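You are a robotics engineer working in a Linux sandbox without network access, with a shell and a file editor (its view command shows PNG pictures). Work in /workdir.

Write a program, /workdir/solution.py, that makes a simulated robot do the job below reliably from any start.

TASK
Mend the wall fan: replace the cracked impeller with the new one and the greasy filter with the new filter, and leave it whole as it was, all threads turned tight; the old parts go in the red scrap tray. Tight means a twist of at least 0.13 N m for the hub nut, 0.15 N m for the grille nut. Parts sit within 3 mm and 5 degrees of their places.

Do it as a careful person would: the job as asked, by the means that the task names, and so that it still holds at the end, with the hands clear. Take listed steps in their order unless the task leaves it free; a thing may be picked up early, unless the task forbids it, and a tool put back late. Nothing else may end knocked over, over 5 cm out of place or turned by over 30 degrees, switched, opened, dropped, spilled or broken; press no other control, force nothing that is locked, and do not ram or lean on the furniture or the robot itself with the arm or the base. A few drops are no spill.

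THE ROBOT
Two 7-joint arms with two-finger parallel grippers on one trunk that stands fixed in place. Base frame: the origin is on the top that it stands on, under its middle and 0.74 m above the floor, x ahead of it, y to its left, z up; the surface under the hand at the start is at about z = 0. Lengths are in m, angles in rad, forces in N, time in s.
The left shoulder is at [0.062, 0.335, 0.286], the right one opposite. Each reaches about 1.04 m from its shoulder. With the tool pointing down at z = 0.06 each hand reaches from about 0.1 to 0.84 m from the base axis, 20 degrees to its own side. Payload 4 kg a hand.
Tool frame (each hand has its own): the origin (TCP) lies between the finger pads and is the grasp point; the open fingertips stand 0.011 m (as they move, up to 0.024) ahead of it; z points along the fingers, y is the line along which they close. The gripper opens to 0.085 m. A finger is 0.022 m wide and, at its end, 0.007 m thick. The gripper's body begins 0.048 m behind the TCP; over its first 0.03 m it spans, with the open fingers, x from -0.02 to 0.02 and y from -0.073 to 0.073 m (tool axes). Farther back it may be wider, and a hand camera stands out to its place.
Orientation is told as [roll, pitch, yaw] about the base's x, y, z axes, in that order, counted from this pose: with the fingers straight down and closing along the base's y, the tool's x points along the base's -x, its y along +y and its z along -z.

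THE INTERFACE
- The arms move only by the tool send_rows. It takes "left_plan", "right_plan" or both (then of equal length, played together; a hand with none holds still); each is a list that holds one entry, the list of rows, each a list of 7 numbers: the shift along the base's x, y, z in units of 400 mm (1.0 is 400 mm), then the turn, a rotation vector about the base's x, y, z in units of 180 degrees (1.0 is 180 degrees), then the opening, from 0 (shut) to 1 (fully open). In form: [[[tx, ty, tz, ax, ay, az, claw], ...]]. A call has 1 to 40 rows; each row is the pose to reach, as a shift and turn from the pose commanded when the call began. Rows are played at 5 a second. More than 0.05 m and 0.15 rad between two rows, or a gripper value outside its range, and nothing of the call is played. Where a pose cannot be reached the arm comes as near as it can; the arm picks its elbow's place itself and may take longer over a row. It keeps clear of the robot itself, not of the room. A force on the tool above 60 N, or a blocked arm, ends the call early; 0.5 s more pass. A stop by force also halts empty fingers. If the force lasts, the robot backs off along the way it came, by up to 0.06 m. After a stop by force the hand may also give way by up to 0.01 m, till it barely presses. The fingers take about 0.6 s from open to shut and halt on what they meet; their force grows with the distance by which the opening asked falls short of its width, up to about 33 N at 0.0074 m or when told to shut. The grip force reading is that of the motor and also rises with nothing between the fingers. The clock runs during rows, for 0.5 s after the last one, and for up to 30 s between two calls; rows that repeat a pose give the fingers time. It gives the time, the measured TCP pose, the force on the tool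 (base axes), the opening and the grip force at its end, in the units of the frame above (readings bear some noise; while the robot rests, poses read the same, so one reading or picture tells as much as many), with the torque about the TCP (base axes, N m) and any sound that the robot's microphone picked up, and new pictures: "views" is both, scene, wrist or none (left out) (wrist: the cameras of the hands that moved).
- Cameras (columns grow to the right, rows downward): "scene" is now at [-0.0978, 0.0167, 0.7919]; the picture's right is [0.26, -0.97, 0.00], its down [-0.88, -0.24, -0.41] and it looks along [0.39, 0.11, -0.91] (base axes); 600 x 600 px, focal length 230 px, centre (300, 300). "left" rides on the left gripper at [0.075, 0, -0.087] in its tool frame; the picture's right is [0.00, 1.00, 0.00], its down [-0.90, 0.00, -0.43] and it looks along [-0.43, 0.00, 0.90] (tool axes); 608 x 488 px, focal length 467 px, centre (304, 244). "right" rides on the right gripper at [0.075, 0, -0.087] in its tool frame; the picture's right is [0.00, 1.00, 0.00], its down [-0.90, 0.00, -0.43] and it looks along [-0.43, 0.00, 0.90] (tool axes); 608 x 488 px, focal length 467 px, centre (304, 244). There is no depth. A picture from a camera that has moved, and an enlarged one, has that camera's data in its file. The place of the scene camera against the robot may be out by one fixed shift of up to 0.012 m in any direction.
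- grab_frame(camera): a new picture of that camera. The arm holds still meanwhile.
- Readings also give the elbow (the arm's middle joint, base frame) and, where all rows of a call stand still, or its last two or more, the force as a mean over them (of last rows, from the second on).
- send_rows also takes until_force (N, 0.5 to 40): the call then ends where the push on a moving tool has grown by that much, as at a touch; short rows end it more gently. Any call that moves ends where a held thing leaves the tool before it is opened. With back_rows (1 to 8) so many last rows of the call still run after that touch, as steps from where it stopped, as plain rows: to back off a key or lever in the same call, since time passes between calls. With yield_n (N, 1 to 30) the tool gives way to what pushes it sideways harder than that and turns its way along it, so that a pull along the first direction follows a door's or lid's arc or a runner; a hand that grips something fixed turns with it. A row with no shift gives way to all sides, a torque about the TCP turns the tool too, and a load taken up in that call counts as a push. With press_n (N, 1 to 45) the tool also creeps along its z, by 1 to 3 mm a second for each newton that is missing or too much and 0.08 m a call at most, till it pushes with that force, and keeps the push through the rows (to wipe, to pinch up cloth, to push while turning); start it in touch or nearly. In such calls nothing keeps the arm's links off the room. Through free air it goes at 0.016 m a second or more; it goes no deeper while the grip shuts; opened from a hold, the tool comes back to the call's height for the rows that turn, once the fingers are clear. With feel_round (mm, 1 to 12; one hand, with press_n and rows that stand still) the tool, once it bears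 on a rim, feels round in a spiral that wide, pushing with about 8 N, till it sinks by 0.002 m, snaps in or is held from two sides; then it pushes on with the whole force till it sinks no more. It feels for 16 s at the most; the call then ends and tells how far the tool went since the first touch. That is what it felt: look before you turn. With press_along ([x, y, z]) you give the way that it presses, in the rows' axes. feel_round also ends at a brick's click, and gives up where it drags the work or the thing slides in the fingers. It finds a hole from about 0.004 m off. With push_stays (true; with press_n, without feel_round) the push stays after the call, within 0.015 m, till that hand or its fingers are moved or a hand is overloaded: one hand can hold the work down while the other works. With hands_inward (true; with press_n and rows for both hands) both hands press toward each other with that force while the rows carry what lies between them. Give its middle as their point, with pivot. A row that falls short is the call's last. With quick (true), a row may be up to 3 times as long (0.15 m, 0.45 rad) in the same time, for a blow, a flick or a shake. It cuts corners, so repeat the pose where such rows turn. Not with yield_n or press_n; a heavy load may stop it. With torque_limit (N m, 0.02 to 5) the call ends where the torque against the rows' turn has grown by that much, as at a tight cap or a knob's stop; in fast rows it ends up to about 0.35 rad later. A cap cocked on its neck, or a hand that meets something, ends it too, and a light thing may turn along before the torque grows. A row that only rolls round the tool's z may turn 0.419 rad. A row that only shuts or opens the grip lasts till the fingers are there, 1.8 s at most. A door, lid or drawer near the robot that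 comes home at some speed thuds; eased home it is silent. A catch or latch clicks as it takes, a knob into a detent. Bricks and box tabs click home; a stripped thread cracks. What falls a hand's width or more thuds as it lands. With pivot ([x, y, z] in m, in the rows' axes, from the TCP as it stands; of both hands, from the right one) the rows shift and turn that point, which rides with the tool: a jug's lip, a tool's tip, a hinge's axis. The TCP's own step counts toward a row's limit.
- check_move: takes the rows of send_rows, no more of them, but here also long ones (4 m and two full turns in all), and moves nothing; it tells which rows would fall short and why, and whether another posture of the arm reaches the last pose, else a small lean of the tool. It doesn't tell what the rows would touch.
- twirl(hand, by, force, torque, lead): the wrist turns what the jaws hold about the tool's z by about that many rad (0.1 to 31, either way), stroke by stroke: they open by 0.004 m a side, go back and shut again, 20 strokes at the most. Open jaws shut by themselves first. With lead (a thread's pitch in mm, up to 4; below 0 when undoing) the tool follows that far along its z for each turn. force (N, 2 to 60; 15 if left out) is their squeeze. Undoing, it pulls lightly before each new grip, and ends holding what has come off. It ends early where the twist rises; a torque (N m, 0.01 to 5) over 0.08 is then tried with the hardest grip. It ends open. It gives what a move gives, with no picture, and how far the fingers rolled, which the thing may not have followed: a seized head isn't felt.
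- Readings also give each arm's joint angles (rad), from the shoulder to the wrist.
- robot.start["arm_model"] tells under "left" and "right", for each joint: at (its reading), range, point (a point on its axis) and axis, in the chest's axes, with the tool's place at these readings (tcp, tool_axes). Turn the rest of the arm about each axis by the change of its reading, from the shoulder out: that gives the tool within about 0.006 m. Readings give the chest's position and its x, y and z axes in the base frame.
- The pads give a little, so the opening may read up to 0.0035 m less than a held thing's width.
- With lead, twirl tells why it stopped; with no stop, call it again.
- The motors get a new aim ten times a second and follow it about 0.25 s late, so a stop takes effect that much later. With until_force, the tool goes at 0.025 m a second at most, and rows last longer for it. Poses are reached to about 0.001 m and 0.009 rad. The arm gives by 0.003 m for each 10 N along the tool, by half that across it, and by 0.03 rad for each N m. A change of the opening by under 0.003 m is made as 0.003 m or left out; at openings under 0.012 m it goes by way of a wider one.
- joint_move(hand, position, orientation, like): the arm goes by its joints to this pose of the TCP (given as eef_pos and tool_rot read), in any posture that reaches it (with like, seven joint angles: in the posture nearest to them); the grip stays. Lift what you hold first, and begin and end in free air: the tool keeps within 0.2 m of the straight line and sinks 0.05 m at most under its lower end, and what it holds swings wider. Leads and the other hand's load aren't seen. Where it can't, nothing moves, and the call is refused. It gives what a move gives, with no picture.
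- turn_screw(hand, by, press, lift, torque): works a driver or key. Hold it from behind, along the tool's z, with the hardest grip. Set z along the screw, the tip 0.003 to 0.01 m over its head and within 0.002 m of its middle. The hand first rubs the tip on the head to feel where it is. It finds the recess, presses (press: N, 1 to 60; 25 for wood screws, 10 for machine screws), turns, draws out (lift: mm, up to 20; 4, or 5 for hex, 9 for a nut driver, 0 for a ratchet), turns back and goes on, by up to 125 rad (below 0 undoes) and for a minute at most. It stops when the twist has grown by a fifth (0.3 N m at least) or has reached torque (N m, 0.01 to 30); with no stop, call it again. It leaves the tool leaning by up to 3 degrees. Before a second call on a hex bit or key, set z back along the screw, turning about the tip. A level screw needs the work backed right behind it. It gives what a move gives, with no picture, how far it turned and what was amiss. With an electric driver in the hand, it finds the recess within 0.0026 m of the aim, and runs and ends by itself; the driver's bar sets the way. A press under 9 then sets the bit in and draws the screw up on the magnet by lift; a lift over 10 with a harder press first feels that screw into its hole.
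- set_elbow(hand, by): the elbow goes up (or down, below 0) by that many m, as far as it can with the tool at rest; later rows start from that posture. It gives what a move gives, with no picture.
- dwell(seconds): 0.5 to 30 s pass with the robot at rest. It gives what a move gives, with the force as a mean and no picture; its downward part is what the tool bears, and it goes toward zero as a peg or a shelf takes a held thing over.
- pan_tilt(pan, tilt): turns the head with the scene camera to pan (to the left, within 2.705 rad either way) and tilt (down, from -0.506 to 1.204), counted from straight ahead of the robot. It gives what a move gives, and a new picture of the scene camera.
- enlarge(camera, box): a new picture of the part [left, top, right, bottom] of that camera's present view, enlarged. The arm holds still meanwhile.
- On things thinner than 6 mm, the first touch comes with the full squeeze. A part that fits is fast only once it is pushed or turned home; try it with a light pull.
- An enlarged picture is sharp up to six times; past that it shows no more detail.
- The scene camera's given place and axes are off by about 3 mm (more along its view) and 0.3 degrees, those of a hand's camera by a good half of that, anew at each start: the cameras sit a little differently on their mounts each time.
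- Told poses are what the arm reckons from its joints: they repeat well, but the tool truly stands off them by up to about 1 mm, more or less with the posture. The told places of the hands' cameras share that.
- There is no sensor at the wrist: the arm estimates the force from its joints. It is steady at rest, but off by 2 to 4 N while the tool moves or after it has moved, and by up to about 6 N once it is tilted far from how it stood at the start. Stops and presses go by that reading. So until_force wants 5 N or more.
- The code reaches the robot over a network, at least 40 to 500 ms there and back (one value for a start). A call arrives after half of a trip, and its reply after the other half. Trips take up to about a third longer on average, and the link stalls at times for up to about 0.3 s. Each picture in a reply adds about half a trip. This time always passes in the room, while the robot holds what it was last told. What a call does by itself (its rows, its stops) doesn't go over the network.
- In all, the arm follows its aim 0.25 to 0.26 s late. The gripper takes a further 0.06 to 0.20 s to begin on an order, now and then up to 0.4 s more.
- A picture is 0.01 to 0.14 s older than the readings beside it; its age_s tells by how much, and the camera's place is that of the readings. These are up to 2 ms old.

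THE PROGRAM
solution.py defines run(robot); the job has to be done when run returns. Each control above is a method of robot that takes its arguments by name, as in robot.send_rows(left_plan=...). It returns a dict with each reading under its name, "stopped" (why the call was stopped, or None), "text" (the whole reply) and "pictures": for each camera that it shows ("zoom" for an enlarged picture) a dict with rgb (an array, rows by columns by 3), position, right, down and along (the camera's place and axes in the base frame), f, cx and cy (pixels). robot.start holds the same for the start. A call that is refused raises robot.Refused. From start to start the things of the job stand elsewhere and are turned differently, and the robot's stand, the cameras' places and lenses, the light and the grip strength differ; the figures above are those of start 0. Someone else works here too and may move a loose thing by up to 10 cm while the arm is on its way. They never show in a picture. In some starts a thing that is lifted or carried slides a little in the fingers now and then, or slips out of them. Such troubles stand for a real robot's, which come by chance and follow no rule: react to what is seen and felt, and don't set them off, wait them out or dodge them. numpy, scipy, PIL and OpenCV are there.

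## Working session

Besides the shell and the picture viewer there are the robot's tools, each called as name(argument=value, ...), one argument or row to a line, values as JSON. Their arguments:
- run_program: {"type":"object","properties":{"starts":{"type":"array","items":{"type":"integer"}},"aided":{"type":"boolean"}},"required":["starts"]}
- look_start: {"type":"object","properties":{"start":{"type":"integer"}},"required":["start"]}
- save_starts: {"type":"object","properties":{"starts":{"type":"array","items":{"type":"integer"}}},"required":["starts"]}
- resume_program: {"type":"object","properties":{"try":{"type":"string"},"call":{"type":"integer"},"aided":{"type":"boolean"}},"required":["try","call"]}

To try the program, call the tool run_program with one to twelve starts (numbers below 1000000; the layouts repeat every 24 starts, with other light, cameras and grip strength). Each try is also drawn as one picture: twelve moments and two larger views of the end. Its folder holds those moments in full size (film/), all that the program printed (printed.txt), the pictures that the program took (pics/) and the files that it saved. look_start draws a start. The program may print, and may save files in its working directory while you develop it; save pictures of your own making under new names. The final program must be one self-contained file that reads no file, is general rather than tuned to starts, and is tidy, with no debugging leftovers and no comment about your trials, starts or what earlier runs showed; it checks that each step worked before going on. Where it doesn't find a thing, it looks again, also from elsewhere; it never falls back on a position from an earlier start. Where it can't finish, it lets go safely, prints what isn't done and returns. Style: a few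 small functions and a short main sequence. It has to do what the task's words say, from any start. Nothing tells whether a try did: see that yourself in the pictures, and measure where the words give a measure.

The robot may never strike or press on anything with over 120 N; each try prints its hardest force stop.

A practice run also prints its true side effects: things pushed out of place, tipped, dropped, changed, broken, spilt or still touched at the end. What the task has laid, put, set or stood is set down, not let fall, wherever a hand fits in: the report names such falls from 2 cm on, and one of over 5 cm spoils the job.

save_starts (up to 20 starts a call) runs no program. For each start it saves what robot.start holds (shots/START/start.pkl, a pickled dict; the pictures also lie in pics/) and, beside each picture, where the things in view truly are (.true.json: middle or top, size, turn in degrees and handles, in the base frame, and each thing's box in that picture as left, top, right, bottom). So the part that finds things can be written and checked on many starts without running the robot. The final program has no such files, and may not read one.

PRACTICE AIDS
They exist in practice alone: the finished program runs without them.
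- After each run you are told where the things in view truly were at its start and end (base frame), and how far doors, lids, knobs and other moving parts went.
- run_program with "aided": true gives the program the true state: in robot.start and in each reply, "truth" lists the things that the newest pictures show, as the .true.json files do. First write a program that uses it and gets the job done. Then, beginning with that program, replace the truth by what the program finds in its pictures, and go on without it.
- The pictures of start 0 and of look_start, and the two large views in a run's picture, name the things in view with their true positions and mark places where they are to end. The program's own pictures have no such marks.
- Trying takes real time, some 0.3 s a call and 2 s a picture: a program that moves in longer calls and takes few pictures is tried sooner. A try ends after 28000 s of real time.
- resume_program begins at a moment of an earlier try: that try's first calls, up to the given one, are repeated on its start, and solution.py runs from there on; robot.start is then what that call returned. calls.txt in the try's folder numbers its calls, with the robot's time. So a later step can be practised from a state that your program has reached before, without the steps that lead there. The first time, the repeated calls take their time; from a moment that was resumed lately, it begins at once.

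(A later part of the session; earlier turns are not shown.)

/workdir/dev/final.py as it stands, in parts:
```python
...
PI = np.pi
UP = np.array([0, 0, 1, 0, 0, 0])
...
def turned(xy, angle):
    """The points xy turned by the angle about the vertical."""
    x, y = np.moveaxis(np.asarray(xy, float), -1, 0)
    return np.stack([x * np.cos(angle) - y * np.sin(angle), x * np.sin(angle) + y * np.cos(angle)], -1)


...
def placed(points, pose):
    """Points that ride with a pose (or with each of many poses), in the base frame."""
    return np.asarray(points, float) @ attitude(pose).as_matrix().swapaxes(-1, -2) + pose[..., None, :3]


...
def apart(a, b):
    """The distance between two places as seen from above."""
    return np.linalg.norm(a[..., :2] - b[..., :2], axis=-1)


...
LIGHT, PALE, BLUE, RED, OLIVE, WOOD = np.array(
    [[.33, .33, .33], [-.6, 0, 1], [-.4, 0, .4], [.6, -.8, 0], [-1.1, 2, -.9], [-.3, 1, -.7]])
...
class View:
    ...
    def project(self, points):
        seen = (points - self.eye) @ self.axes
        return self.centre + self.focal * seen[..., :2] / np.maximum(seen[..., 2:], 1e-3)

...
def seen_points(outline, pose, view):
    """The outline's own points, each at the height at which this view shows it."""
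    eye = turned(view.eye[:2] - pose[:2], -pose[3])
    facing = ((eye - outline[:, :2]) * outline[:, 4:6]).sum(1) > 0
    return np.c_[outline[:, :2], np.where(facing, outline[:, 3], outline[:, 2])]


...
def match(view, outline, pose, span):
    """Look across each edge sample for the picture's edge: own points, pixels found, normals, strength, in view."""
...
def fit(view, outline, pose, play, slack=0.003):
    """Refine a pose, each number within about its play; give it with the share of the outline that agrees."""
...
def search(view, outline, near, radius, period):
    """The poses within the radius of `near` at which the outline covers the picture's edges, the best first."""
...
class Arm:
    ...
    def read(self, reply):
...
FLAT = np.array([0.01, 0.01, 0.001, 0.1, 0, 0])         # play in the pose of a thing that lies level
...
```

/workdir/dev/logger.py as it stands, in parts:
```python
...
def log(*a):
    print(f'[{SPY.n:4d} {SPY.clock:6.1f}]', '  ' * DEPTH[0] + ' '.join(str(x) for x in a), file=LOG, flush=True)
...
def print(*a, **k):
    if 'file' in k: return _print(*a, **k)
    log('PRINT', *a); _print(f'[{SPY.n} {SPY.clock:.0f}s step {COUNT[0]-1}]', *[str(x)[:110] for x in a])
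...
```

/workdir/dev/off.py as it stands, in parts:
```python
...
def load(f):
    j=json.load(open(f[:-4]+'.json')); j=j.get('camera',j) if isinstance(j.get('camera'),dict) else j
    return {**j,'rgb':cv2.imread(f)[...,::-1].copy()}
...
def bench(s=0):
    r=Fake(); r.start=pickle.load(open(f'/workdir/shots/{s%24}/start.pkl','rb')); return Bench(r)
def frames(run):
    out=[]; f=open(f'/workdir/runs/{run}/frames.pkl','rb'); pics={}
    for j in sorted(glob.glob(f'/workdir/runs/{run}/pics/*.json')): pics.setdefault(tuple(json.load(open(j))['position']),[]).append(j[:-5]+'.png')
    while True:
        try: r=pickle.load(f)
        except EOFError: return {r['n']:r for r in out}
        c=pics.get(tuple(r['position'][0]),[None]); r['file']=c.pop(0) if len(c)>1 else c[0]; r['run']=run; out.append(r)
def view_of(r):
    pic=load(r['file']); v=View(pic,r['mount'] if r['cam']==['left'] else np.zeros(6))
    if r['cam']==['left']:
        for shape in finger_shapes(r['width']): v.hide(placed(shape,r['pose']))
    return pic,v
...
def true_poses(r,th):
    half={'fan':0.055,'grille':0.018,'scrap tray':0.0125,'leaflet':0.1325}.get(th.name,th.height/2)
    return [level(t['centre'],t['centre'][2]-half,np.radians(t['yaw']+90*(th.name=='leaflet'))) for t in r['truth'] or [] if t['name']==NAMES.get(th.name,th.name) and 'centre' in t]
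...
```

```bash
cd /workdir; for s in 0 22 15 20 7; do echo == $s; sed -n '/===== 13/,/===== 15/p' runs/026_start$s/log.txt | grep -E "twirl by=[0-9]|PRINT|=====|< lower goal \(.* 11[0-9]\.[0-9] \||torque grew" | sed 's/ el \[[^]]*\]//; s/  */ /g; s/force=15 torqu=0.22 lead=1.0//; s/ f \[[^]]*\]//; s/stopped: the twist at the wrist rose to the torque asked for/TORQUE/' | cut -c1-230; done
```

```text
== 0
[ 371 931.6] ===== 13 put_on grille nut
[ 389 964.4] < lower goal (253.8 37.0 113.0 | -1.899 -0.002 0.005) height -0.9 0.0s
[ 412 1071.2] . twirl by=20  (253.0 36.7 125.0 | 1.127 0.002 -0.004) tz -0.1 w 0.0403 fingers rolled: 1.763 | strokes: 4 | TORQUE
[ 413 1084.6] . twirl by=2  (252.3 36.4 124.0 | 0.562 0.002 -0.002) tz -0.08 w 0.0391 fingers rolled: 0.384 | strokes: 2 | TORQUE
[ 414 1099.3] . twirl by=2  (252.1 36.5 123.8 | -0.674 0.007 0.000) tz -0.15 w 0.0401 fingers rolled: 1.134 | strokes: 3 | TORQUE
[ 414 1099.3] PRINT Trouble: the grille nut has not come tight
[ 482 1266.5] < lower goal (250.1 36.6 113.4 | -1.905 -0.002 0.003) height -0.3 0.0s
[ 498 1321.5] . send_ left_=13 torqu=0.3 (249.6 36.9 127.6 | -2.323 0.005 -0.012) tz -0.12 w 0.0269 stopped in row 4 (left hand): the torque grew by the amount asked; the commanded pose is now the measured one
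[ 499 1389.8] . twirl by=20  (250.2 37.4 124.0 | 1.464 -0.014 0.010) tz -0.17 w 0.0403 fingers rolled: 15.062 | strokes: 7 | TORQUE
[ 500 1400.1] . twirl by=2  (250.6 36.7 123.9 | -0.530 0.014 0.007) tz -0.17 w 0.0391 fingers rolled: 2.007 | strokes: 2
[ 501 1411.8] . twirl by=2  (250.9 36.4 123.8 | -0.634 0.012 0.001) tz -0.03 w 0.0391 fingers rolled: 0.035 | strokes: 2 | TORQUE
[ 507 1423.1] ===== 14 put_on grille nut
[ 523 1452.3] < lower goal (260.0 184.4 113.9 | -1.547 0.002 -0.000) height -0.0 0.0s
[ 533 1490.8] . send_ left_=13 torqu=0.3 (259.3 185.3 129.0 | -2.513 0.004 0.005) tz -0.06 w 0.0269 stopped in row 4 (left hand): the torque grew by the amount asked; the commanded pose is now the measured one
[ 534 1555.8] . twirl by=20  (260.8 187.4 125.2 | -1.646 -0.003 -0.004) tz -0.17 w 0.0403 fingers rolled: 17.977 | strokes: 6
[ 535 1577.3] . twirl by=2  (261.8 186.7 125.1 | -1.541 0.000 -0.002) tz -0.02 w 0.0403 fingers rolled: 2.007 | strokes: 2
[ 536 1598.7] . twirl by=2  (261.3 187.3 124.6 | -1.429 -0.002 -0.002) tz -0.14 w 0.0401 fingers rolled: 2.007 | strokes: 2
[ 536 1598.7] PRINT Trouble: the grille nut has not come tight
[ 608 1772.7] PRINT Trouble: the fan is not where it was
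[ 631 1810.7] < lower goal (261.2 188.8 113.3 | -1.537 0.002 0.000) height -0.6 0.0s
[ 644 1858.0] . send_ left_=13 torqu=0.3 (261.6 188.4 127.7 | -3.091 0.009 -0.001) tz -0.01 w 0.0264 stopped in row 6 (left hand): the torque grew by the amount asked; the commanded pose is now the measured one
[ 645 1924.3] . twirl by=20  (263.0 190.4 124.1 | -2.044 -0.009 0.001) tz -0.19 w 0.0403 fingers rolled: 17.802 | strokes: 6
[ 646 1945.4] . twirl by=2  (263.1 190.0 123.8 | -0.576 -0.005 -0.005) tz -0.14 w 0.0391 fingers rolled: 0.367 | strokes: 2 | TORQUE
[ 647 1967.8] . twirl by=2  (263.4 190.2 123.9 | -0.634 -0.007 -0.004) tz -0.15 w 0.0391 fingers rolled: 1.134 | strokes: 3 | TORQUE
[ 647 1967.8] PRINT Trouble: the grille nut has not come tight
[ 656 1981.9] ===== 15 stand_aside
== 22
[ 401 957.3] ===== 13 put_on grille nut
[ 420 989.5] < lower goal (444.2 421.3 113.4 | -0.676 0.002 -0.002) height -0.5 0.0s
[ 424 1007.0] . send_ left_=13 torqu=0.3 (444.2 422.1 129.7 | 2.778 -0.004 -0.009) tz 0.08 w 0.0266 stopped in row 9 (left hand): the torque grew by the amount asked; the commanded pose is now the measured one
[ 425 1069.8] . twirl by=20  (445.2 421.5 127.6 | -0.532 -0.007 0.005) tz -0.15 w 0.0392 fingers rolled: 15.882 | strokes: 6
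[ 426 1090.8] . twirl by=2  (444.5 422.1 127.4 | -0.431 -0.005 0.003) tz -0.02 w 0.0396 fingers rolled: 2.007 | strokes: 2
[ 427 1112.4] . twirl by=2  (445.0 422.2 126.9 | -0.333 -0.005 -0.005) tz 0.0 w 0.0396 fingers rolled: 2.007 | strokes: 2
[ 427 1112.4] PRINT Trouble: the grille nut has not come tight
[ 499 1279.8] < lower goal (443.4 423.0 113.1 | -0.678 0.007 0.004) height -0.6 0.0s
[ 522 1383.6] . twirl by=20  (443.6 423.3 125.3 | 2.173 0.004 -0.004) tz 0.09 w 0.0403 fingers rolled: 1.798 | strokes: 4 | TORQUE
[ 523 1395.1] . twirl by=2  (443.7 423.1 124.9 | 2.140 0.003 -0.002) tz -0.02 w 0.0403 fingers rolled: 0.017 | strokes: 2 | TORQUE
[ 529 1402.5] ===== 14 put_on grille nut
[ 547 1434.0] < lower goal (455.4 275.1 114.3 | -1.050 0.000 0.007) height -0.3 0.0s
[ 570 1538.6] . twirl by=20  (456.2 275.8 125.4 | 2.089 0.004 -0.005) tz 0.04 w 0.0392 fingers rolled: 1.798 | strokes: 4 | TORQUE
[ 571 1550.9] . twirl by=2  (456.2 275.9 125.0 | 1.892 0.003 -0.004) tz -0.05 w 0.0392 fingers rolled: 0.017 | strokes: 2 | TORQUE
[ 577 1558.3] ===== 15 put_back
== 15
[ 398 892.7] ===== 13 put_on grille nut
[ 414 917.4] < lower goal (303.9 201.6 112.9 | -1.401 0.000 -0.004) height 0.6 0.0s
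[ 437 1007.9] . twirl by=20  (305.8 200.7 125.5 | -0.447 -0.003 0.000) tz -0.17 w 0.0396 fingers rolled: 1.518 | strokes: 3 | TORQUE
[ 438 1019.3] . twirl by=2  (306.1 200.7 125.4 | -0.468 -0.004 0.000) tz -0.01 w 0.0404 fingers rolled: 0.017 | strokes: 2 | TORQUE
[ 447 1032.8] ===== 14 put_on grille nut
[ 463 1057.8] < lower goal (325.9 347.5 114.1 | -0.859 -0.002 0.002) height -0.6 0.0s
[ 486 1161.7] . twirl by=20  (326.0 344.2 125.0 | 1.768 -0.002 -0.002) tz -0.04 w 0.0404 fingers rolled: 3.211 | strokes: 4 | TORQUE
[ 487 1173.3] . twirl by=2  (325.9 344.4 124.5 | 1.621 -0.002 -0.002) tz -0.1 w 0.04 fingers rolled: 0.017 | strokes: 2 | TORQUE
[ 493 1181.3] ===== 15 put_back
== 20
[ 392 921.6] ===== 13 put_on grille nut
[ 407 946.8] < lower goal (173.8 116.8 112.8 | -1.995 -0.000 -0.005) height -0.7 0.0s
[ 430 1044.0] . twirl by=20  (174.0 116.6 124.5 | -1.098 0.005 0.000) tz 0.1 w 0.039 fingers rolled: 1.641 | strokes: 3 | TORQUE
[ 431 1055.6] . twirl by=2  (174.0 116.7 124.2 | -1.166 0.007 -0.002) tz -0.02 w 0.039 fingers rolled: 0.017 | strokes: 2 | TORQUE
[ 440 1070.0] ===== 14 put_on grille nut
[ 457 1096.5] < lower goal (245.3 -12.9 112.9 | -1.984 0.002 0.004) height -1.3 0.0s
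[ 480 1197.9] . twirl by=20  (245.3 -14.7 125.6 | 0.937 -0.004 -0.001) tz -0.09 w 0.0397 fingers rolled: 1.955 | strokes: 4 | TORQUE
[ 481 1209.0] . twirl by=2  (245.0 -15.0 125.8 | 0.911 -0.005 0.000) tz -0.02 w 0.039 fingers rolled: 0.017 | strokes: 2 | TORQUE
[ 487 1216.3] ===== 15 put_back
== 7
[ 411 940.2] ===== 13 put_on grille nut
[ 430 973.9] < lower goal (240.6 174.3 113.3 | -1.641 -0.003 -0.002) height -0.8 0.0s
[ 453 1065.4] . twirl by=20  (240.2 172.1 124.9 | -0.731 0.007 0.005) tz -0.1 w 0.0403 fingers rolled: 1.641 | strokes: 3 | TORQUE
[ 454 1077.2] . twirl by=2  (240.3 172.2 124.4 | -0.958 0.005 0.002) tz -0.02 w 0.0393 fingers rolled: 0.192 | strokes: 2 | TORQUE
[ 464 1093.0] ===== 14 put_on grille nut
[ 480 1118.9] < lower goal (362.5 256.0 113.8 | -1.163 -0.002 -0.000) height -1.2 0.0s
[ 503 1217.3] . twirl by=20  (362.9 254.5 126.2 | 1.508 -0.007 -0.007) tz -0.24 w 0.0407 fingers rolled: 2.147 | strokes: 4 | TORQUE
[ 504 1228.7] . twirl by=2  (363.0 254.5 126.2 | 1.491 -0.005 -0.003) tz -0.13 w 0.0407 fingers rolled: 0.017 | strokes: 2 | TORQUE
[ 510 1236.1] ===== 15 put_back
```

```bash
cd /workdir; awk '{n=substr($0,2,4)+0} n>=69 && n<=82' runs/026_start6/log.txt | sed 's/ f \[[^]]*\]//; s/  */ /g' | cut -c1-300
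```

```text
[ 69 167.6] . send_ left_=13 (230.1 151.6 130.5 | 0.049 -0.002 -0.002) tz -0.14 w 0.0393 el [-0.22 0.71 -1.54 2.35 0.9 0.99 1.19] 
[ 70 168.6] . send_ left_=1 (228.9 151.7 130.5 | 0.063 -0.002 0.000) tz -0.19 w 0.0393 el [-0.22 0.7 -1.53 2.36 0.89 0.98 1.18] 
[ 71 173.4] . send_ left_=13 (229.6 152.9 131.4 | -1.716 -0.002 0.007) tz -0.07 w 0.0268 el [ 1.42 0.18 0.71 2.4 -0.2 0.6 -1.98] 
[ 72 236.9] . twirl by=-31 force=20 lead=-1.0 (229.1 152.1 138.8 | 0.547 -0.016 -0.002) tz -0.11 w 0.0268 el [ 1.82 1.13 2.07 2.4 -0.92 1.54 -3. ] the left forearm leant on something, up to 5 N | fingers rolled: -11.711 | strokes: 5 | stopped: it has come off its thread and is still held
[ 72 236.9] > take_hold grille nut
[ 73 237.9] . send_ left_=1 (229.0 152.0 138.9 | 0.547 -0.016 -0.002) tz -0.13 w 0.0268 el [ 1.82 1.13 2.07 2.4 -0.92 1.54 -3. ] 
[ 74 237.9] < measure_hold grille nut [0.94, 0.94] (228.8 151.7 110.6 | 0.702 0.000 0.000) ERR (-0.2 -0.3 0.6) yaw -0.0 tilt 0 off (-0.8 -0.1 -8.3) 0.0s
[ 74 237.9] > lift 
[ 75 240.2] . send_ left_=5 until=20 (229.1 151.9 163.1 | 0.547 -0.016 -0.002) tz -0.25 w 0.0268 el [ 1.82 1.15 2.17 2.35 -0.86 1.63 -2.99] 
[ 75 240.2] REFUSED joint_move it found no way there; nothing moved
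[ 75 240.2] ! unscrew Refused('it found no way there; nothing moved')
[ 75 240.2] PRINT Trouble: it found no way there; nothing moved
[ 75 240.2] > let_go 
[ 75 240.2] > lift 
[ 76 241.9] . send_ left_=3 until=20 (229.1 151.9 175.2 | 0.547 -0.016 -0.002) tz -0.28 w 0.0268 el [ 1.79 1.18 2.23 2.33 -0.83 1.7 -2.96] 
[ 76 241.9] > set_down 
[ 76 241.9] > travel (179.4 15.4 23.3 | -3.076 -0.016 -0.002)
[ 77 244.4] . send_ left_=3 (220.8 104.7 168.7 | 0.410 -0.018 -0.003) tz -0.17 w 0.0268 el [ 1.73 1.44 2.38 2.26 -0.91 2.05 -2.8 ] left hand out of reach, approached as far as the arm can: row 3 (row 3: the arm would meet the robot's body; short by 0.022 m and 0.052 rad)
[ 77 244.4] ! travel Trouble('the arm fell short of a pose')
[ 77 244.4] ! set_down Trouble('the arm fell short of a pose')
[ 78 245.4] . send_ left_=1 (220.9 104.8 168.7 | 0.410 -0.018 -0.003) tz -0.16 w 0.0268 el [ 1.73 1.44 2.38 2.26 -0.91 2.05 -2.8 ] 
[ 79 247.2] . send_ left_=35 until=7 (221.0 104.8 148.0 | 0.410 -0.018 -0.003) tz -0.08 w 0.0268 el [ 1.73 1.49 2.34 2.3 -0.95 2.04 -2.79] left hand out of reach, approached as far as the arm can: row 5 (row 5: the arm would meet the robot's body; short by 0.004 m and 0.0 rad)
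[ 79 247.2] ! let_go Trouble('the arm fell short of a pose')
[ 79 247.2] PRINT Trouble: the arm fell short of a pose
[ 79 247.2] > pick grille nut 
[ 79 247.2] > approach grille nut 
[ 79 247.2] > travel (229.5 151.9 195.0 | -3.654 0.000 0.000) 0.06
[ 80 249.5] . send_ left_=1 (221.2 104.7 168.5 | 0.410 -0.018 -0.003) tz -0.22 w 0.0268 el [ 1.73 1.44 2.37 2.26 -0.91 2.05 -2.8 ] 
[ 81 253.5] . send_ left_=16 (226.2 128.9 168.7 | -1.622 -0.007 -0.002) tz -0.25 w 0.0603 el [ 1.77 1.28 2.25 2.3 -0.88 1.83 -0.79] heard: thud
[ 81 253.5] REFUSED joint_move it found no way there; nothing moved
[ 81 253.5] ! travel Refused('it found no way there; nothing moved')
[ 81 253.5] ! approach Refused('it found no way there; nothing moved')
[ 81 253.5] ! pick Refused('it found no way there; nothing moved')
[ 81 253.5] PRINT Trouble: it found no way there; nothing moved
[ 81 253.5] > let_go 
[ 81 253.5] > lift 
[ 82 255.2] . send_ left_=3 until=20 (226.5 128.5 181.1 | -1.620 -0.007 -0.002) tz -0.32 w 0.0603 el [ 1.78 1.25 2.27 2.28 -0.86 1.84 -0.81] 
[ 82 255.2] > set_down 
[ 82 255.2] > travel (179.4 15.8 23.3 | -3.719 -0.016 -0.002)
```

```bash
cd /workdir; awk '{n=substr($0,2,4)+0} n>=603 && n<=608' runs/026_start0/log.txt | grep " < " | cut -c1-200; python3 dev/ev.py 026_start0 026_start15 026_start20 026_start22 026_start7 | cut -c1-140; grep -h "spot fan z0.000 r0.110" runs/026_start*/log.txt | sed 's/.*\[//; s/,.*//' | sort | tr '\n' ' '
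```

```text
[ 604 1762.8]       < measure_hold grille nut [0.86, 0.87] (83.5 -146.7 0.9 | -3.921 0.000 0.000) ERR (0.5 -0.7 0.9) yaw 0.0 tilt 0 off (0.2 -0.4 -7.5) 0.0s
[ 608 1772.7]   < measure_hold grille nut [1.0, 1.0] (262.5 187.5 138.5 | -1.102 -0.000 0.001) ERR (0.5 0.5 -0.5) yaw 0.0 tilt 0 off (0.8 0.5 -8.5) 0.0s
[ 608 1772.7]   < spot fan z0.000 r0.110 [0.69, 0.14, 0.11, 0.21] None 0.6s
cracked impeller close fan       n  5 q [0.52 0.54 0.6 ] err [-1.5 -0.7 -0. ] sd [0.4 0.9 0.2] tilt 0.000 worst 026_start20 247
cracked impeller far             n  5 q [0.88 0.9  0.96] err [-1.6 -0.5  1.6] sd [0.4 0.5 0.3] tilt 0.000 worst 026_start0 264
cracked impeller far fan         n  5 q [0.79 0.81 0.84] err [-1.4 -0.5  1.4] sd [0.4 0.8 0.4] tilt 0.000 worst 026_start0 249
cracked impeller held            n 10 q [0.44 0.53 0.81] err [-1.6 -0.4  0.1] sd [0.5 0.6 0.2] tilt 0.010 worst 026_start20 249
fan close                        n  2 q [0.78 0.8  0.85] err [-0.1 -0.3  0.2] sd [0.6 0.4 0. ] tilt 0.000 worst 026_start22 584
fan far                          n 50 q [0.68 0.86 0.93] err [ 0.1  0.1 -0.1] sd [0.7 0.7 0.3] tilt 0.000 worst 026_start7 478
fan held                         n  4 q [0.74 0.79 0.9 ] err [-0.4 -0.  -0.1] sd [0.7 0.2 0.2] tilt 0.009 worst 026_start22 586
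fan open far                     n 58 q [0.77 0.84 0.97] err [ 0.2  0.1 -0.4] sd [0.6 0.5 0.3] tilt 0.000 worst 026_start0 330
greasy filter close fan          n  6 q [0.98 0.99 0.99] err [0.2 0.2 0.1] sd [0.7 0.3 0.1] tilt 0.000 worst 026_start7 175
greasy filter far                n  5 q [1. 1. 1.] err [0.1 0.1 0.1] sd [0.5 0.4 0.3] tilt 0.000 worst 026_start15 186
greasy filter far fan            n  8 q [1. 1. 1.] err [-0.1  0.2  0.2] sd [0.7 0.3 0.2] tilt 0.000 worst 026_start22 190
greasy filter held               n 11 q [0.97 0.99 1.  ] err [0.2 0.2 0.3] sd [0.5 0.3 0.3] tilt 0.008 worst 026_start7 177
grille close                     n  6 q [0.83 0.86 0.9 ] err [0.1 0.2 0.1] sd [0.3 0.5 0.2] tilt 0.000 worst 026_start15 387
grille close fan                 n  5 q [0.87 0.87 0.93] err [0.2 0.1 0. ] sd [0.7 0.6 0.1] tilt 0.000 worst 026_start7 154
grille far                       n 11 q [0.97 0.97 0.99] err [ 0.1  0.2 -0. ] sd [0.4 0.5 0.2] tilt 0.000 worst 026_start15 163
grille far fan                   n 10 q [0.94 0.94 0.97] err [ 0.1  0.1 -0.2] sd [0.6 0.4 0.2] tilt 0.000 worst 026_start7 411
grille held                      n 21 q [0.75 0.79 0.88] err [0.  0.1 0. ] sd [0.5 0.6 0.2] tilt 0.016 worst 026_start22 396
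grille nut close                 n 14 q [0.91 0.92 0.97] err [-0.1 -0.2 -0.2] sd [0.6 0.4 0.2] tilt 0.000 worst 026_start22 489
grille nut close fan             n 13 q [0.89 0.9  0.97] err [ 0.3 -0.1 -0.5] sd [0.5 0.5 0.3] tilt 0.000 worst 026_start20 51
grille nut far                   n 28 q [0.94 0.94 1.  ] err [-0.4 -0.1  0.5] sd [0.6 0.5 0.2] tilt 0.000 worst 026_start15 449
grille nut far fan               n 22 q [0.65 0.94 0.97] err [-0.2  0.   0. ] sd [0.4 0.6 0.2] tilt 0.000 worst 026_start7 101
grille nut held                  n 55 q [0.8  0.9  0.99] err [ 0.3 -0.1 -0.6] sd [0.6 0.5 0.3] tilt 0.000 worst 026_start0 379
hub nut close                    n  5 q [1. 1. 1.] err [-0.1  0.2 -0.2] sd [0.9 0.5 0.2] tilt 0.000 worst 026_start7 311
hub nut close fan                n  5 q [0.94 0.95 0.97] err [ 0.4 -0.3 -0.1] sd [0.5 0.7 0.2] tilt 0.000 worst 026_start15 200
hub nut far                      n 11 q [0.94 1.   1.  ] err [-0.4  0.2 -0.2] sd [0.7 0.5 0.1] tilt 0.000 worst 026_start7 305
hub nut far fan                  n 10 q [0.97 1.   1.  ] err [-0.2 -0.1 -0.1] sd [0.6 0.7 0.4] tilt 0.000 worst 026_start22 216
hub nut held                     n 22 q [1. 1. 1.] err [0.3 0.2 0.1] sd [0.6 0.5 0.3] tilt 0.000 worst 026_start15 223
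new filter close                 n  7 q [0.99 1.   1.  ] err [-0.1  0.3  0.2] sd [0.4 0.7 0.2] tilt 0.000 worst 026_start7 358
new filter far                   n  8 q [1. 1. 1.] err [-0.1  0.3  0.5] sd [0.5 0.8 0.4] tilt 0.000 worst 026_start20 338
new filter far fan               n  5 q [1. 1. 1.] err [-0.1  0.2  0.4] sd [0.5 0.3 0.3] tilt 0.000 worst 026_start20 369
new filter held                  n 14 q [0.99 1.   1.  ] err [0.1 0.2 0.4] sd [0.5 0.5 0.4] tilt 0.049 worst 026_start7 360
new impeller close               n  6 q [0.82 0.86 0.91] err [-1.8  0.1  0.1] sd [0.9 0.8 0.2] tilt 0.000 worst 026_start7 272
new impeller far                 n  8 q [0.96 0.96 0.97] err [-1.9  0.6  1.4] sd [0.8 0.9 0.2] tilt 0.000 worst 026_start15 264
new impeller far fan             n  5 q [0.86 0.87 0.89] err [-1.7  0.6  1.7] sd [0.9 0.8 0.2] tilt 0.000 worst 026_start0 287
new impeller held                n 15 q [0.83 0.85 0.9 ] err [-1.8  0.2 -0.1] sd [1.  0.9 0.4] tilt 0.029 worst 026_start7 274
scrap tray far                   n 21 q [0.84 0.86 0.96] err [ 0.1  0.6 -1.4] sd [0.4 0.5 0.2] tilt 0.000 worst 026_start22 188
0.69 0.71 0.72 0.73 0.83 0.83 0.83 0.86 0.89 0.91 0.92 0.93 0.93 0.93 0.93 0.95 0.96 0.96 0.96 0.97 0.97 0.97 0.98 0.98 0.99 0.99 1.0 1.0 1.0 
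```

```bash
cd /workdir; cat > /tmp/ba.py <<'E'
exec(open('/workdir/dev/off.py').read())
import re
b=bench(); data=[]
for run in sorted(glob.glob('runs/02[56]_start*')):
    run=run[5:]; F=frames(run); seen=set(); cnt=0
    for l in open(f'runs/{run}/log.txt'):
        m=re.search(r'< (spot|measure_hold) (new impeller|cracked impeller) ',l)
        if not m or int(l[1:5]) not in F or int(l[1:5]) in seen or 'None' in l: continue
        n=int(l[1:5]); r=F[n]; seen.add(n)
        if r['cam']!=['left'] or not r['mount'].any(): continue
        th=b.new_impeller if m[2][0]=='n' else b.old_impeller
        cnt+=th is b.old_impeller
        if th is b.old_impeller and cnt>5: continue
        ts=true_poses(r,th)
        if not ts: continue
        pic,v=view_of(r); p,q=fit(v,th.outline,ts[0],FLAT+UP*0.002)
        data.append((v,th,ts[0],p,r))
print(len(data))
E1=np.array([turned((p-t)[:2],-t[3]) for v,th,t,p,r in data])*1000; E2=np.array([turned((p-t)[:2],-r['pose'][3]) for v,th,t,p,r in data])*1000
A=np.vstack([np.c_[np.eye(2),turned(np.eye(2),r['pose'][3]-t[3]).T] for v,th,t,p,r in data]); x=np.linalg.lstsq(A,E1.ravel(),rcond=None)[0]
print('part frame',x[:2],'hand frame',x[2:],'rest',(A@x-E1.ravel()).std())
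B0=np.array([(.0229, -.0087, .0072), (.0449, -.0153, .0048), (.0498, -.0122, .0059), (.0517, -.0006, .0101),(.0499, .0097, .0132), (.0453, .0126, .0136), (.0228, .0077, .0118)])+(0,0,0.001)
pickle.dump([(v,th.name,t,p,r['pose']) for v,th,t,p,r in data],open('/tmp/ba.pkl','wb'))
E
python3 /tmp/ba.py; grep -h "lower goal" runs/02[56]*/log.txt | grep -E " 4[5-9]\.[0-9] \|" | sed 's/.*height//' | tr '\n' ' '
```

```text
117
part frame [-0.9846 -0.1178] hand frame [-1.8539  0.1631] rest 0.501515502923892
 0.0 0.0s  -0.9 0.0s  0.1 0.0s  0.2 0.0s  -0.3 0.0s  0.4 0.0s  -0.7 0.0s  -0.6 0.0s  -0.2 0.0s  0.4 0.0s  0.1 0.0s  0.2 0.0s  -0.4 0.0s  -0.5 0.0s  -0.1 0.0s  -0.7 0.0s  -0.5 0.0s  -0.6 0.0s  -0.3 0.0s  0.2 0.0s  0.1 0.0s  0.5 0.0s  0.0 0.0s  -0.0 0.0s  0.1 0.0s  -0.9 0.0s  0.0 0.0s  -0.1 0.0s  -0.7 0.0s  -0.5 0.0s  -0.6 0.0s  -0.0 0.0s  0.3 0.0s  -0.4 0.0s  -0.5 0.0s  0.1 0.0s  0.0 0.0s  0.2 0.0s  -0.3 0.0s  0.4 0.0s  0.1 0.0s  0.5 0.0s  -0.2 0.0s  -0.4 0.0s  -0.1 0.0s  0.0 0.0s  0.2 0.0s  0.3 0.0s  0.0 0.0s  5.3 0.0s  3.3 0.0s  -0.3 0.0s  -0.5 0.0s  9.0 0.0s  0.5 0.0s  -0.2 0.0s 
```

```bash
cd /workdir; cat > /tmp/ba2.py <<'E'
exec(open('/workdir/dev/off.py').read())
D=[d for d in pickle.load(open('/tmp/ba.pkl','rb')) if d[1]=='new impeller']; print(len(D))
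B0=np.array([(.0229, -.0087, .0072), (.0449, -.0153, .0048), (.0498, -.0122, .0059), (.0517, -.0006, .0101),(.0499, .0097, .0132), (.0453, .0126, .0136), (.0228, .0077, .0118)])+(0,0,0.001)
counts=[int(np.ceil(apart(a,b)/0.005)) for a,b in zip(B0,B0[1:])]
def outline(B,th):
    rows=[]
    for a,b,c in zip(B,B[1:],counts):
        n=turned((b-a)[:2]/apart(a,b),-PI/2)
        for p in a+(b-a)*(np.arange(c)[:,None]+.5)/c: rows.append([*p[:2],p[2],p[2]-th,*n,*BLUE])
    r=np.array(rows); return np.vstack([np.c_[turned(r[:,:2],k*2*PI/7),r[:,2:4],turned(r[:,4:6],k*2*PI/7),r[:,6:]] for k in range(7)])
B,th=B0.copy(),0.0
T=[np.r_[t[:2]+turned([-.001,0],t[3]),t[2],p[3],0,0] for v,n,t,p,h in D]; P=[d[3].copy() for d in D]
for it in range(4):
    o=outline(B,th)
    if it: P=[fit(d[0],o,np.r_[t[:3],p[3:]],FLAT*(0.1,0.1,0.5,1,1,1))[0] for d,t,p in zip(D,T,P)]
    M=[match(d[0],o,p,3) for d,p in zip(D,P)]
    def err(x):
        o=outline(B+x[:21].reshape(7,3)*1e-3,th+x[21]*1e-3); out=[x[:22]*0.3]
        for d,t,p,m in zip(D,T,P,M):
            own=seen_points(o,p,d[0]); w=m[3]>0.5
            def mis(q): return ((d[0].project(placed(own,q))-m[1])*m[2]).sum(1)[w]
            q=np.r_[t[:3],p[3:]]; e=mis(q); J=np.array([mis(q+np.eye(6)[k]*s)-e for k,s in ((0,5e-4),(1,5e-4),(2,4e-4),(3,0.02))]).T
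            wt=1/np.sqrt(1+(mis(p)/1.0)**2) if False else np.ones(len(e))
            k=np.sqrt(8/len(e))/0.4; y=-np.linalg.solve(k*k*J.T@J+np.eye(4),k*k*J.T@e); out+= [k*(e+J@y),y]
        return np.concatenate(out)
    x=optimize.least_squares(err,np.zeros(22),loss='soft_l1',f_scale=0.7,diff_step=None,max_nfev=8).x
    B=B+x[:21].reshape(7,3)*1e-3; th+=x[21]*1e-3; print(it,(B*1000).round(1).tolist(),round(th*1000,1))
    o=outline(B,th); R=[fit(d[0],o,p,FLAT) for d,p in zip(D,[np.r_[t[:3],p[3:]] for t,p in zip(T,P)])]
    E=np.array([[*turned((r[0]-t)[:2],-d[4][3]),(r[0]-t)[2]] for r,t,d in zip(R,T,D)])*1000; print('   err',E.mean(0),E.std(0),'q',np.percentile([r[1] for r in R],[0,50]))
E
time python3 /tmp/ba2.py
```

```text
62
0 [[22.7, -8.5, 5.8], [45.9, -15.5, 3.2], [50.8, -12.4, 4.2], [52.9, -0.7, 8.4], [51.0, 9.8, 11.9], [46.4, 12.7, 12.3], [22.9, 7.7, 10.5]] 0.7
   err [-0.0513  0.2286 -0.0157] [0.4526 0.5073 0.3364] q [0.8172 0.9483]
1 [[22.7, -8.5, 5.8], [45.8, -15.5, 3.2], [50.8, -12.5, 4.2], [52.9, -0.7, 8.4], [51.0, 9.8, 11.9], [46.4, 12.7, 12.3], [23.0, 7.7, 10.4]] 0.8
   err [-0.03    0.2298 -0.0294] [0.4538 0.5074 0.3371] q [0.8172 0.9485]
2 [[22.6, -8.5, 5.9], [45.8, -15.5, 3.2], [50.8, -12.6, 4.1], [52.9, -0.8, 8.4], [51.1, 9.8, 11.9], [46.4, 12.7, 12.3], [23.1, 7.7, 10.4]] 0.8
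   err [-0.0302  0.2293 -0.0259] [0.4538 0.5073 0.3371] q [0.8172 0.9474]
3 [[22.6, -8.4, 5.9], [45.8, -15.5, 3.2], [50.8, -12.6, 4.1], [52.9, -0.8, 8.3], [51.1, 9.8, 11.9], [46.4, 12.7, 12.3], [23.1, 7.7, 10.4]] 0.8
   err [-0.0294  0.2294 -0.0252] [0.4538 0.5075 0.3372] q [0.8172 0.9474]
real	0m11.483s
user	0m13.047s
sys	0m0.212s
```

```bash
cd /workdir && wc -l src/* && cat src/a_head* src/b_parts*
```

```text
   58 src/a_head.py
  117 src/b_parts.py
  159 src/c_see.py
  138 src/d_arm.py
  144 src/e_bench.py
  108 src/f_plan.py
  184 src/g_handle.py
  257 src/h_steps.py
 1165 total
"""Mend the wall fan: take it apart, scrap the old filter and impeller, fit the new ones, close it again.

The left arm does the work while the right one is held up out of its way. Every part is found by fitting its
outline to the pictures, and every step is checked and, if need be, done again. Lengths are in m, angles in rad.
A pose is [x, y, z, yaw, pitch, roll]: of a thing's foot, or of the point where a hand's pads pinch.
"""
from dataclasses import dataclass
from itertools import product

import cv2
import numpy as np
from scipy import ndimage, optimize
from scipy.spatial.transform import Rotation

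PI = np.pi
UP = np.array([0, 0, 1, 0, 0, 0])
YAW = np.array([0, 0, 0, 1, 0, 0])


class Trouble(Exception):
    """A step did not go as it should."""


def wrap(angle, period=2 * PI):
    return (angle + period / 2) % period - period / 2


def turned(xy, angle):
    """The points xy turned by the angle about the vertical."""
    x, y = np.moveaxis(np.asarray(xy, float), -1, 0)
    return np.stack([x * np.cos(angle) - y * np.sin(angle), x * np.sin(angle) + y * np.cos(angle)], -1)


def attitude(pose):
    return Rotation.from_euler('ZYX', pose[..., 3:6])


def placed(points, pose):
    """Points that ride with a pose (or with each of many poses), in the base frame."""
    return np.asarray(points, float) @ attitude(pose).as_matrix().swapaxes(-1, -2) + pose[..., None, :3]


def carried(pose, before, after):
    """Where a pose ends up if it is fixed to another that goes from `before` to `after`."""
    turn = attitude(after) * attitude(before).inv()
    angles = (turn * attitude(pose)).as_euler('ZYX')
    yaw = pose[3] + after[3] - before[3]
    return np.r_[after[:3] + turn.apply(pose[:3] - before[:3]), yaw + wrap(angles[0] - yaw), angles[1:]]


def level(xy, z=0.0, yaw=0.0):
    return np.array([xy[0], xy[1], z, yaw, 0, 0])


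def apart(a, b):
    """The distance between two places as seen from above."""
    return np.linalg.norm(a[..., :2] - b[..., :2], axis=-1)


# ---------------------------------------------------------------- the things and what they look like

# Weights of red, green and blue under which a thing stands out from what lies beside it.
LIGHT, PALE, BLUE, RED, OLIVE, WOOD = np.array(
    [[.33, .33, .33], [-.6, 0, 1], [-.4, 0, .4], [.6, -.8, 0], [-1.1, 2, -.9], [-.3, 1, -.7]])
STUDS = 0.074


def edges(corners, colour, top, bottom=None, step=0.005):
    """Samples [x, y, top, bottom, outward normal, colour] along a line that has that colour on its left.

    Where its side faces the camera, an edge is seen at the height `bottom`, else at `top`.
    """
    corners, rows = np.c_[corners, np.broadcast_to(top, len(corners))], []
    for a, b in zip(corners, corners[1:]):
        count = int(np.ceil(apart(a, b) / step))
        for x, y, z in a + (b - a) * (np.arange(count)[:, None] + 0.5) / count:
            rows.append([x, y, z, z if bottom is None else bottom, *turned((b - a)[:2] / apart(a, b), -PI / 2), *colour])
    return np.array(rows)


def box(half_x, half_y, y=0.0):
    return np.array([(1, -1), (1, 1), (-1, 1), (-1, -1), (1, -1)]) * (half_x, half_y) + (0, y)


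def ring(radius):
    return turned([radius * 1.005, 0], np.linspace(0, 2 * PI, 33))


def grille_outline(top):
    slots = [(side * (a + b) / 2, (b - a) / 2) for a, b in ((.0195, .0255), (.0325, .0395), (.0465, .0535), (.0605, .066))
             for side in (-1, 1)]
    sides = [edges(box(0.064, half, y), -LIGHT, top, step=0.008) for y, half in slots]
    ends = [edges([(x, y - x / 40), (x, y + x / 40)], -LIGHT, top, step=0.001) for y, _ in slots for x in (-0.064, 0.064)]
    return np.vstack([edges(box(0.085, 0.085), PALE, top, 0), *sides, *ends])


def filter_outline(colour):
    pads = np.vstack([edges(box(0.055, 0.026, y), colour, 0.006) for y in (-0.029, 0.029)])
    return pads[np.linalg.norm(pads[:, :2], axis=1) > 0.028]


def impeller_outline(colour, with_bore):
    blade = np.array([(.0229, -.0087, .0072), (.0449, -.0153, .0048), (.0498, -.0122, .0059), (.0517, -.0006, .0101),
                      (.0499, .0097, .0132), (.0453, .0126, .0136), (.0228, .0077, .0118)])
    blades = [edges(turned(blade[:, :2], k * 2 * PI / 7), colour, blade[:, 2] + 0.001) for k in range(7)]
    return np.vstack(blades + [edges(ring(0.0043)[::2], -LIGHT, 0.0245)] * with_bore)


CLOSED_FAN = grille_outline(0.099)
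OPEN_FAN = np.vstack([edges(box(0.085, 0.085), PALE, 0.079, 0), edges(box(0.064, 0.064), -LIGHT, 0.079)])


@dataclass(eq=False)
class Thing:
    """Something on the table. Its footprint is a box with these half sizes, widened all round by the radius."""
    name: str
    half: tuple
    radius: float
    height: float
    outline: np.ndarray = None
    period: float = PI          # turned by this it looks the same; 0 if it is round
    pinch: float = 0.0          # how far over its foot the pads hold it
    width: float = 0.0          # how wide it is there
    seat: tuple = None          # its place in the fan: how far along the line of the studs, and how high
    pitch: float = 0.0          # of its thread
    travel: float = 0.0         # how far it goes down its thread
    ramp: float = 1e-6          # how far behind its front it reaches its height
    fitted: bool = False
    pose: np.ndarray = None

    def own(self, xy):
        return turned(xy[..., :2] - self.pose[:2], -self.pose[3])

    def distance(self, xy):
        return np.linalg.norm(np.maximum(abs(self.own(xy)) - self.half, 0), axis=-1) - self.radius

    def holds(self, xy, margin=0.0):
        return (abs(self.own(xy)) <= np.array(self.half) - margin).all(-1)

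    def top_at(self, xy, margin):
        share = np.clip((self.own(xy)[..., 0] + self.half[0] + self.radius + margin) / self.ramp, 0, 1)
        return np.where(self.distance(xy) < margin, self.pose[2] + self.height * share, -np.inf)

    def footprint(self, z=0.0, margin=0.0):
        """Own points all over its footprint."""
        if self.radius:
            xy = np.vstack([ring(self.radius + margin)[::3], (0, 0)])
        else:
            xy = np.stack(np.meshgrid(*[np.linspace(-h - margin, h + margin, 5) for h in self.half]), -1).reshape(-1, 2)
        return np.c_[xy, np.full(len(xy), z)]


def make_filter(name, colour, fitted):
    return Thing(name, (0.062, 0.062), 0, 0.021, filter_outline(colour), PI, 0.012, 0.012, (0, 0.072), fitted=fitted)


def make_impeller(name, colour, fitted):
    return Thing(name, (0, 0), 0.052, 0.024, impeller_outline(colour, not fitted), 2 * PI / 7, 0.018, 0.040, (0, 0.028), fitted=fitted)


def make_grille_nut(x):
    outline = edges(ring(0.0133), -0.7 * LIGHT, 0.016, 0.006)
    return Thing('grille nut', (0, 0), 0.0135, 0.016, outline, 0, 0.0065, 0.027, (x, 0.099), 0.001, 0.0061, fitted=True)


def make_hub_nut():
    outline = edges(ring(0.0128), RED, 0.0145, 0)
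    return Thing('hub nut', (0, 0), 0.013, 0.018, outline, 0, 0.0065, 0.026, (0, 0.052), 0.00125, 0.0068, fitted=True)


def make_leaflet():
    corners = [(0.051, 0.21), (-0.0965, 0.21), (-0.0965, -0.21), (0.051, -0.21), (0.051, 0.21)]
    outline = edges(corners, PALE, [0.265, 0, 0, 0.265, 0.265], step=0.008)
    return Thing('leaflet', (0.0965, 0.21), 0, 0.265, outline, 2 * PI, ramp=0.147)
```

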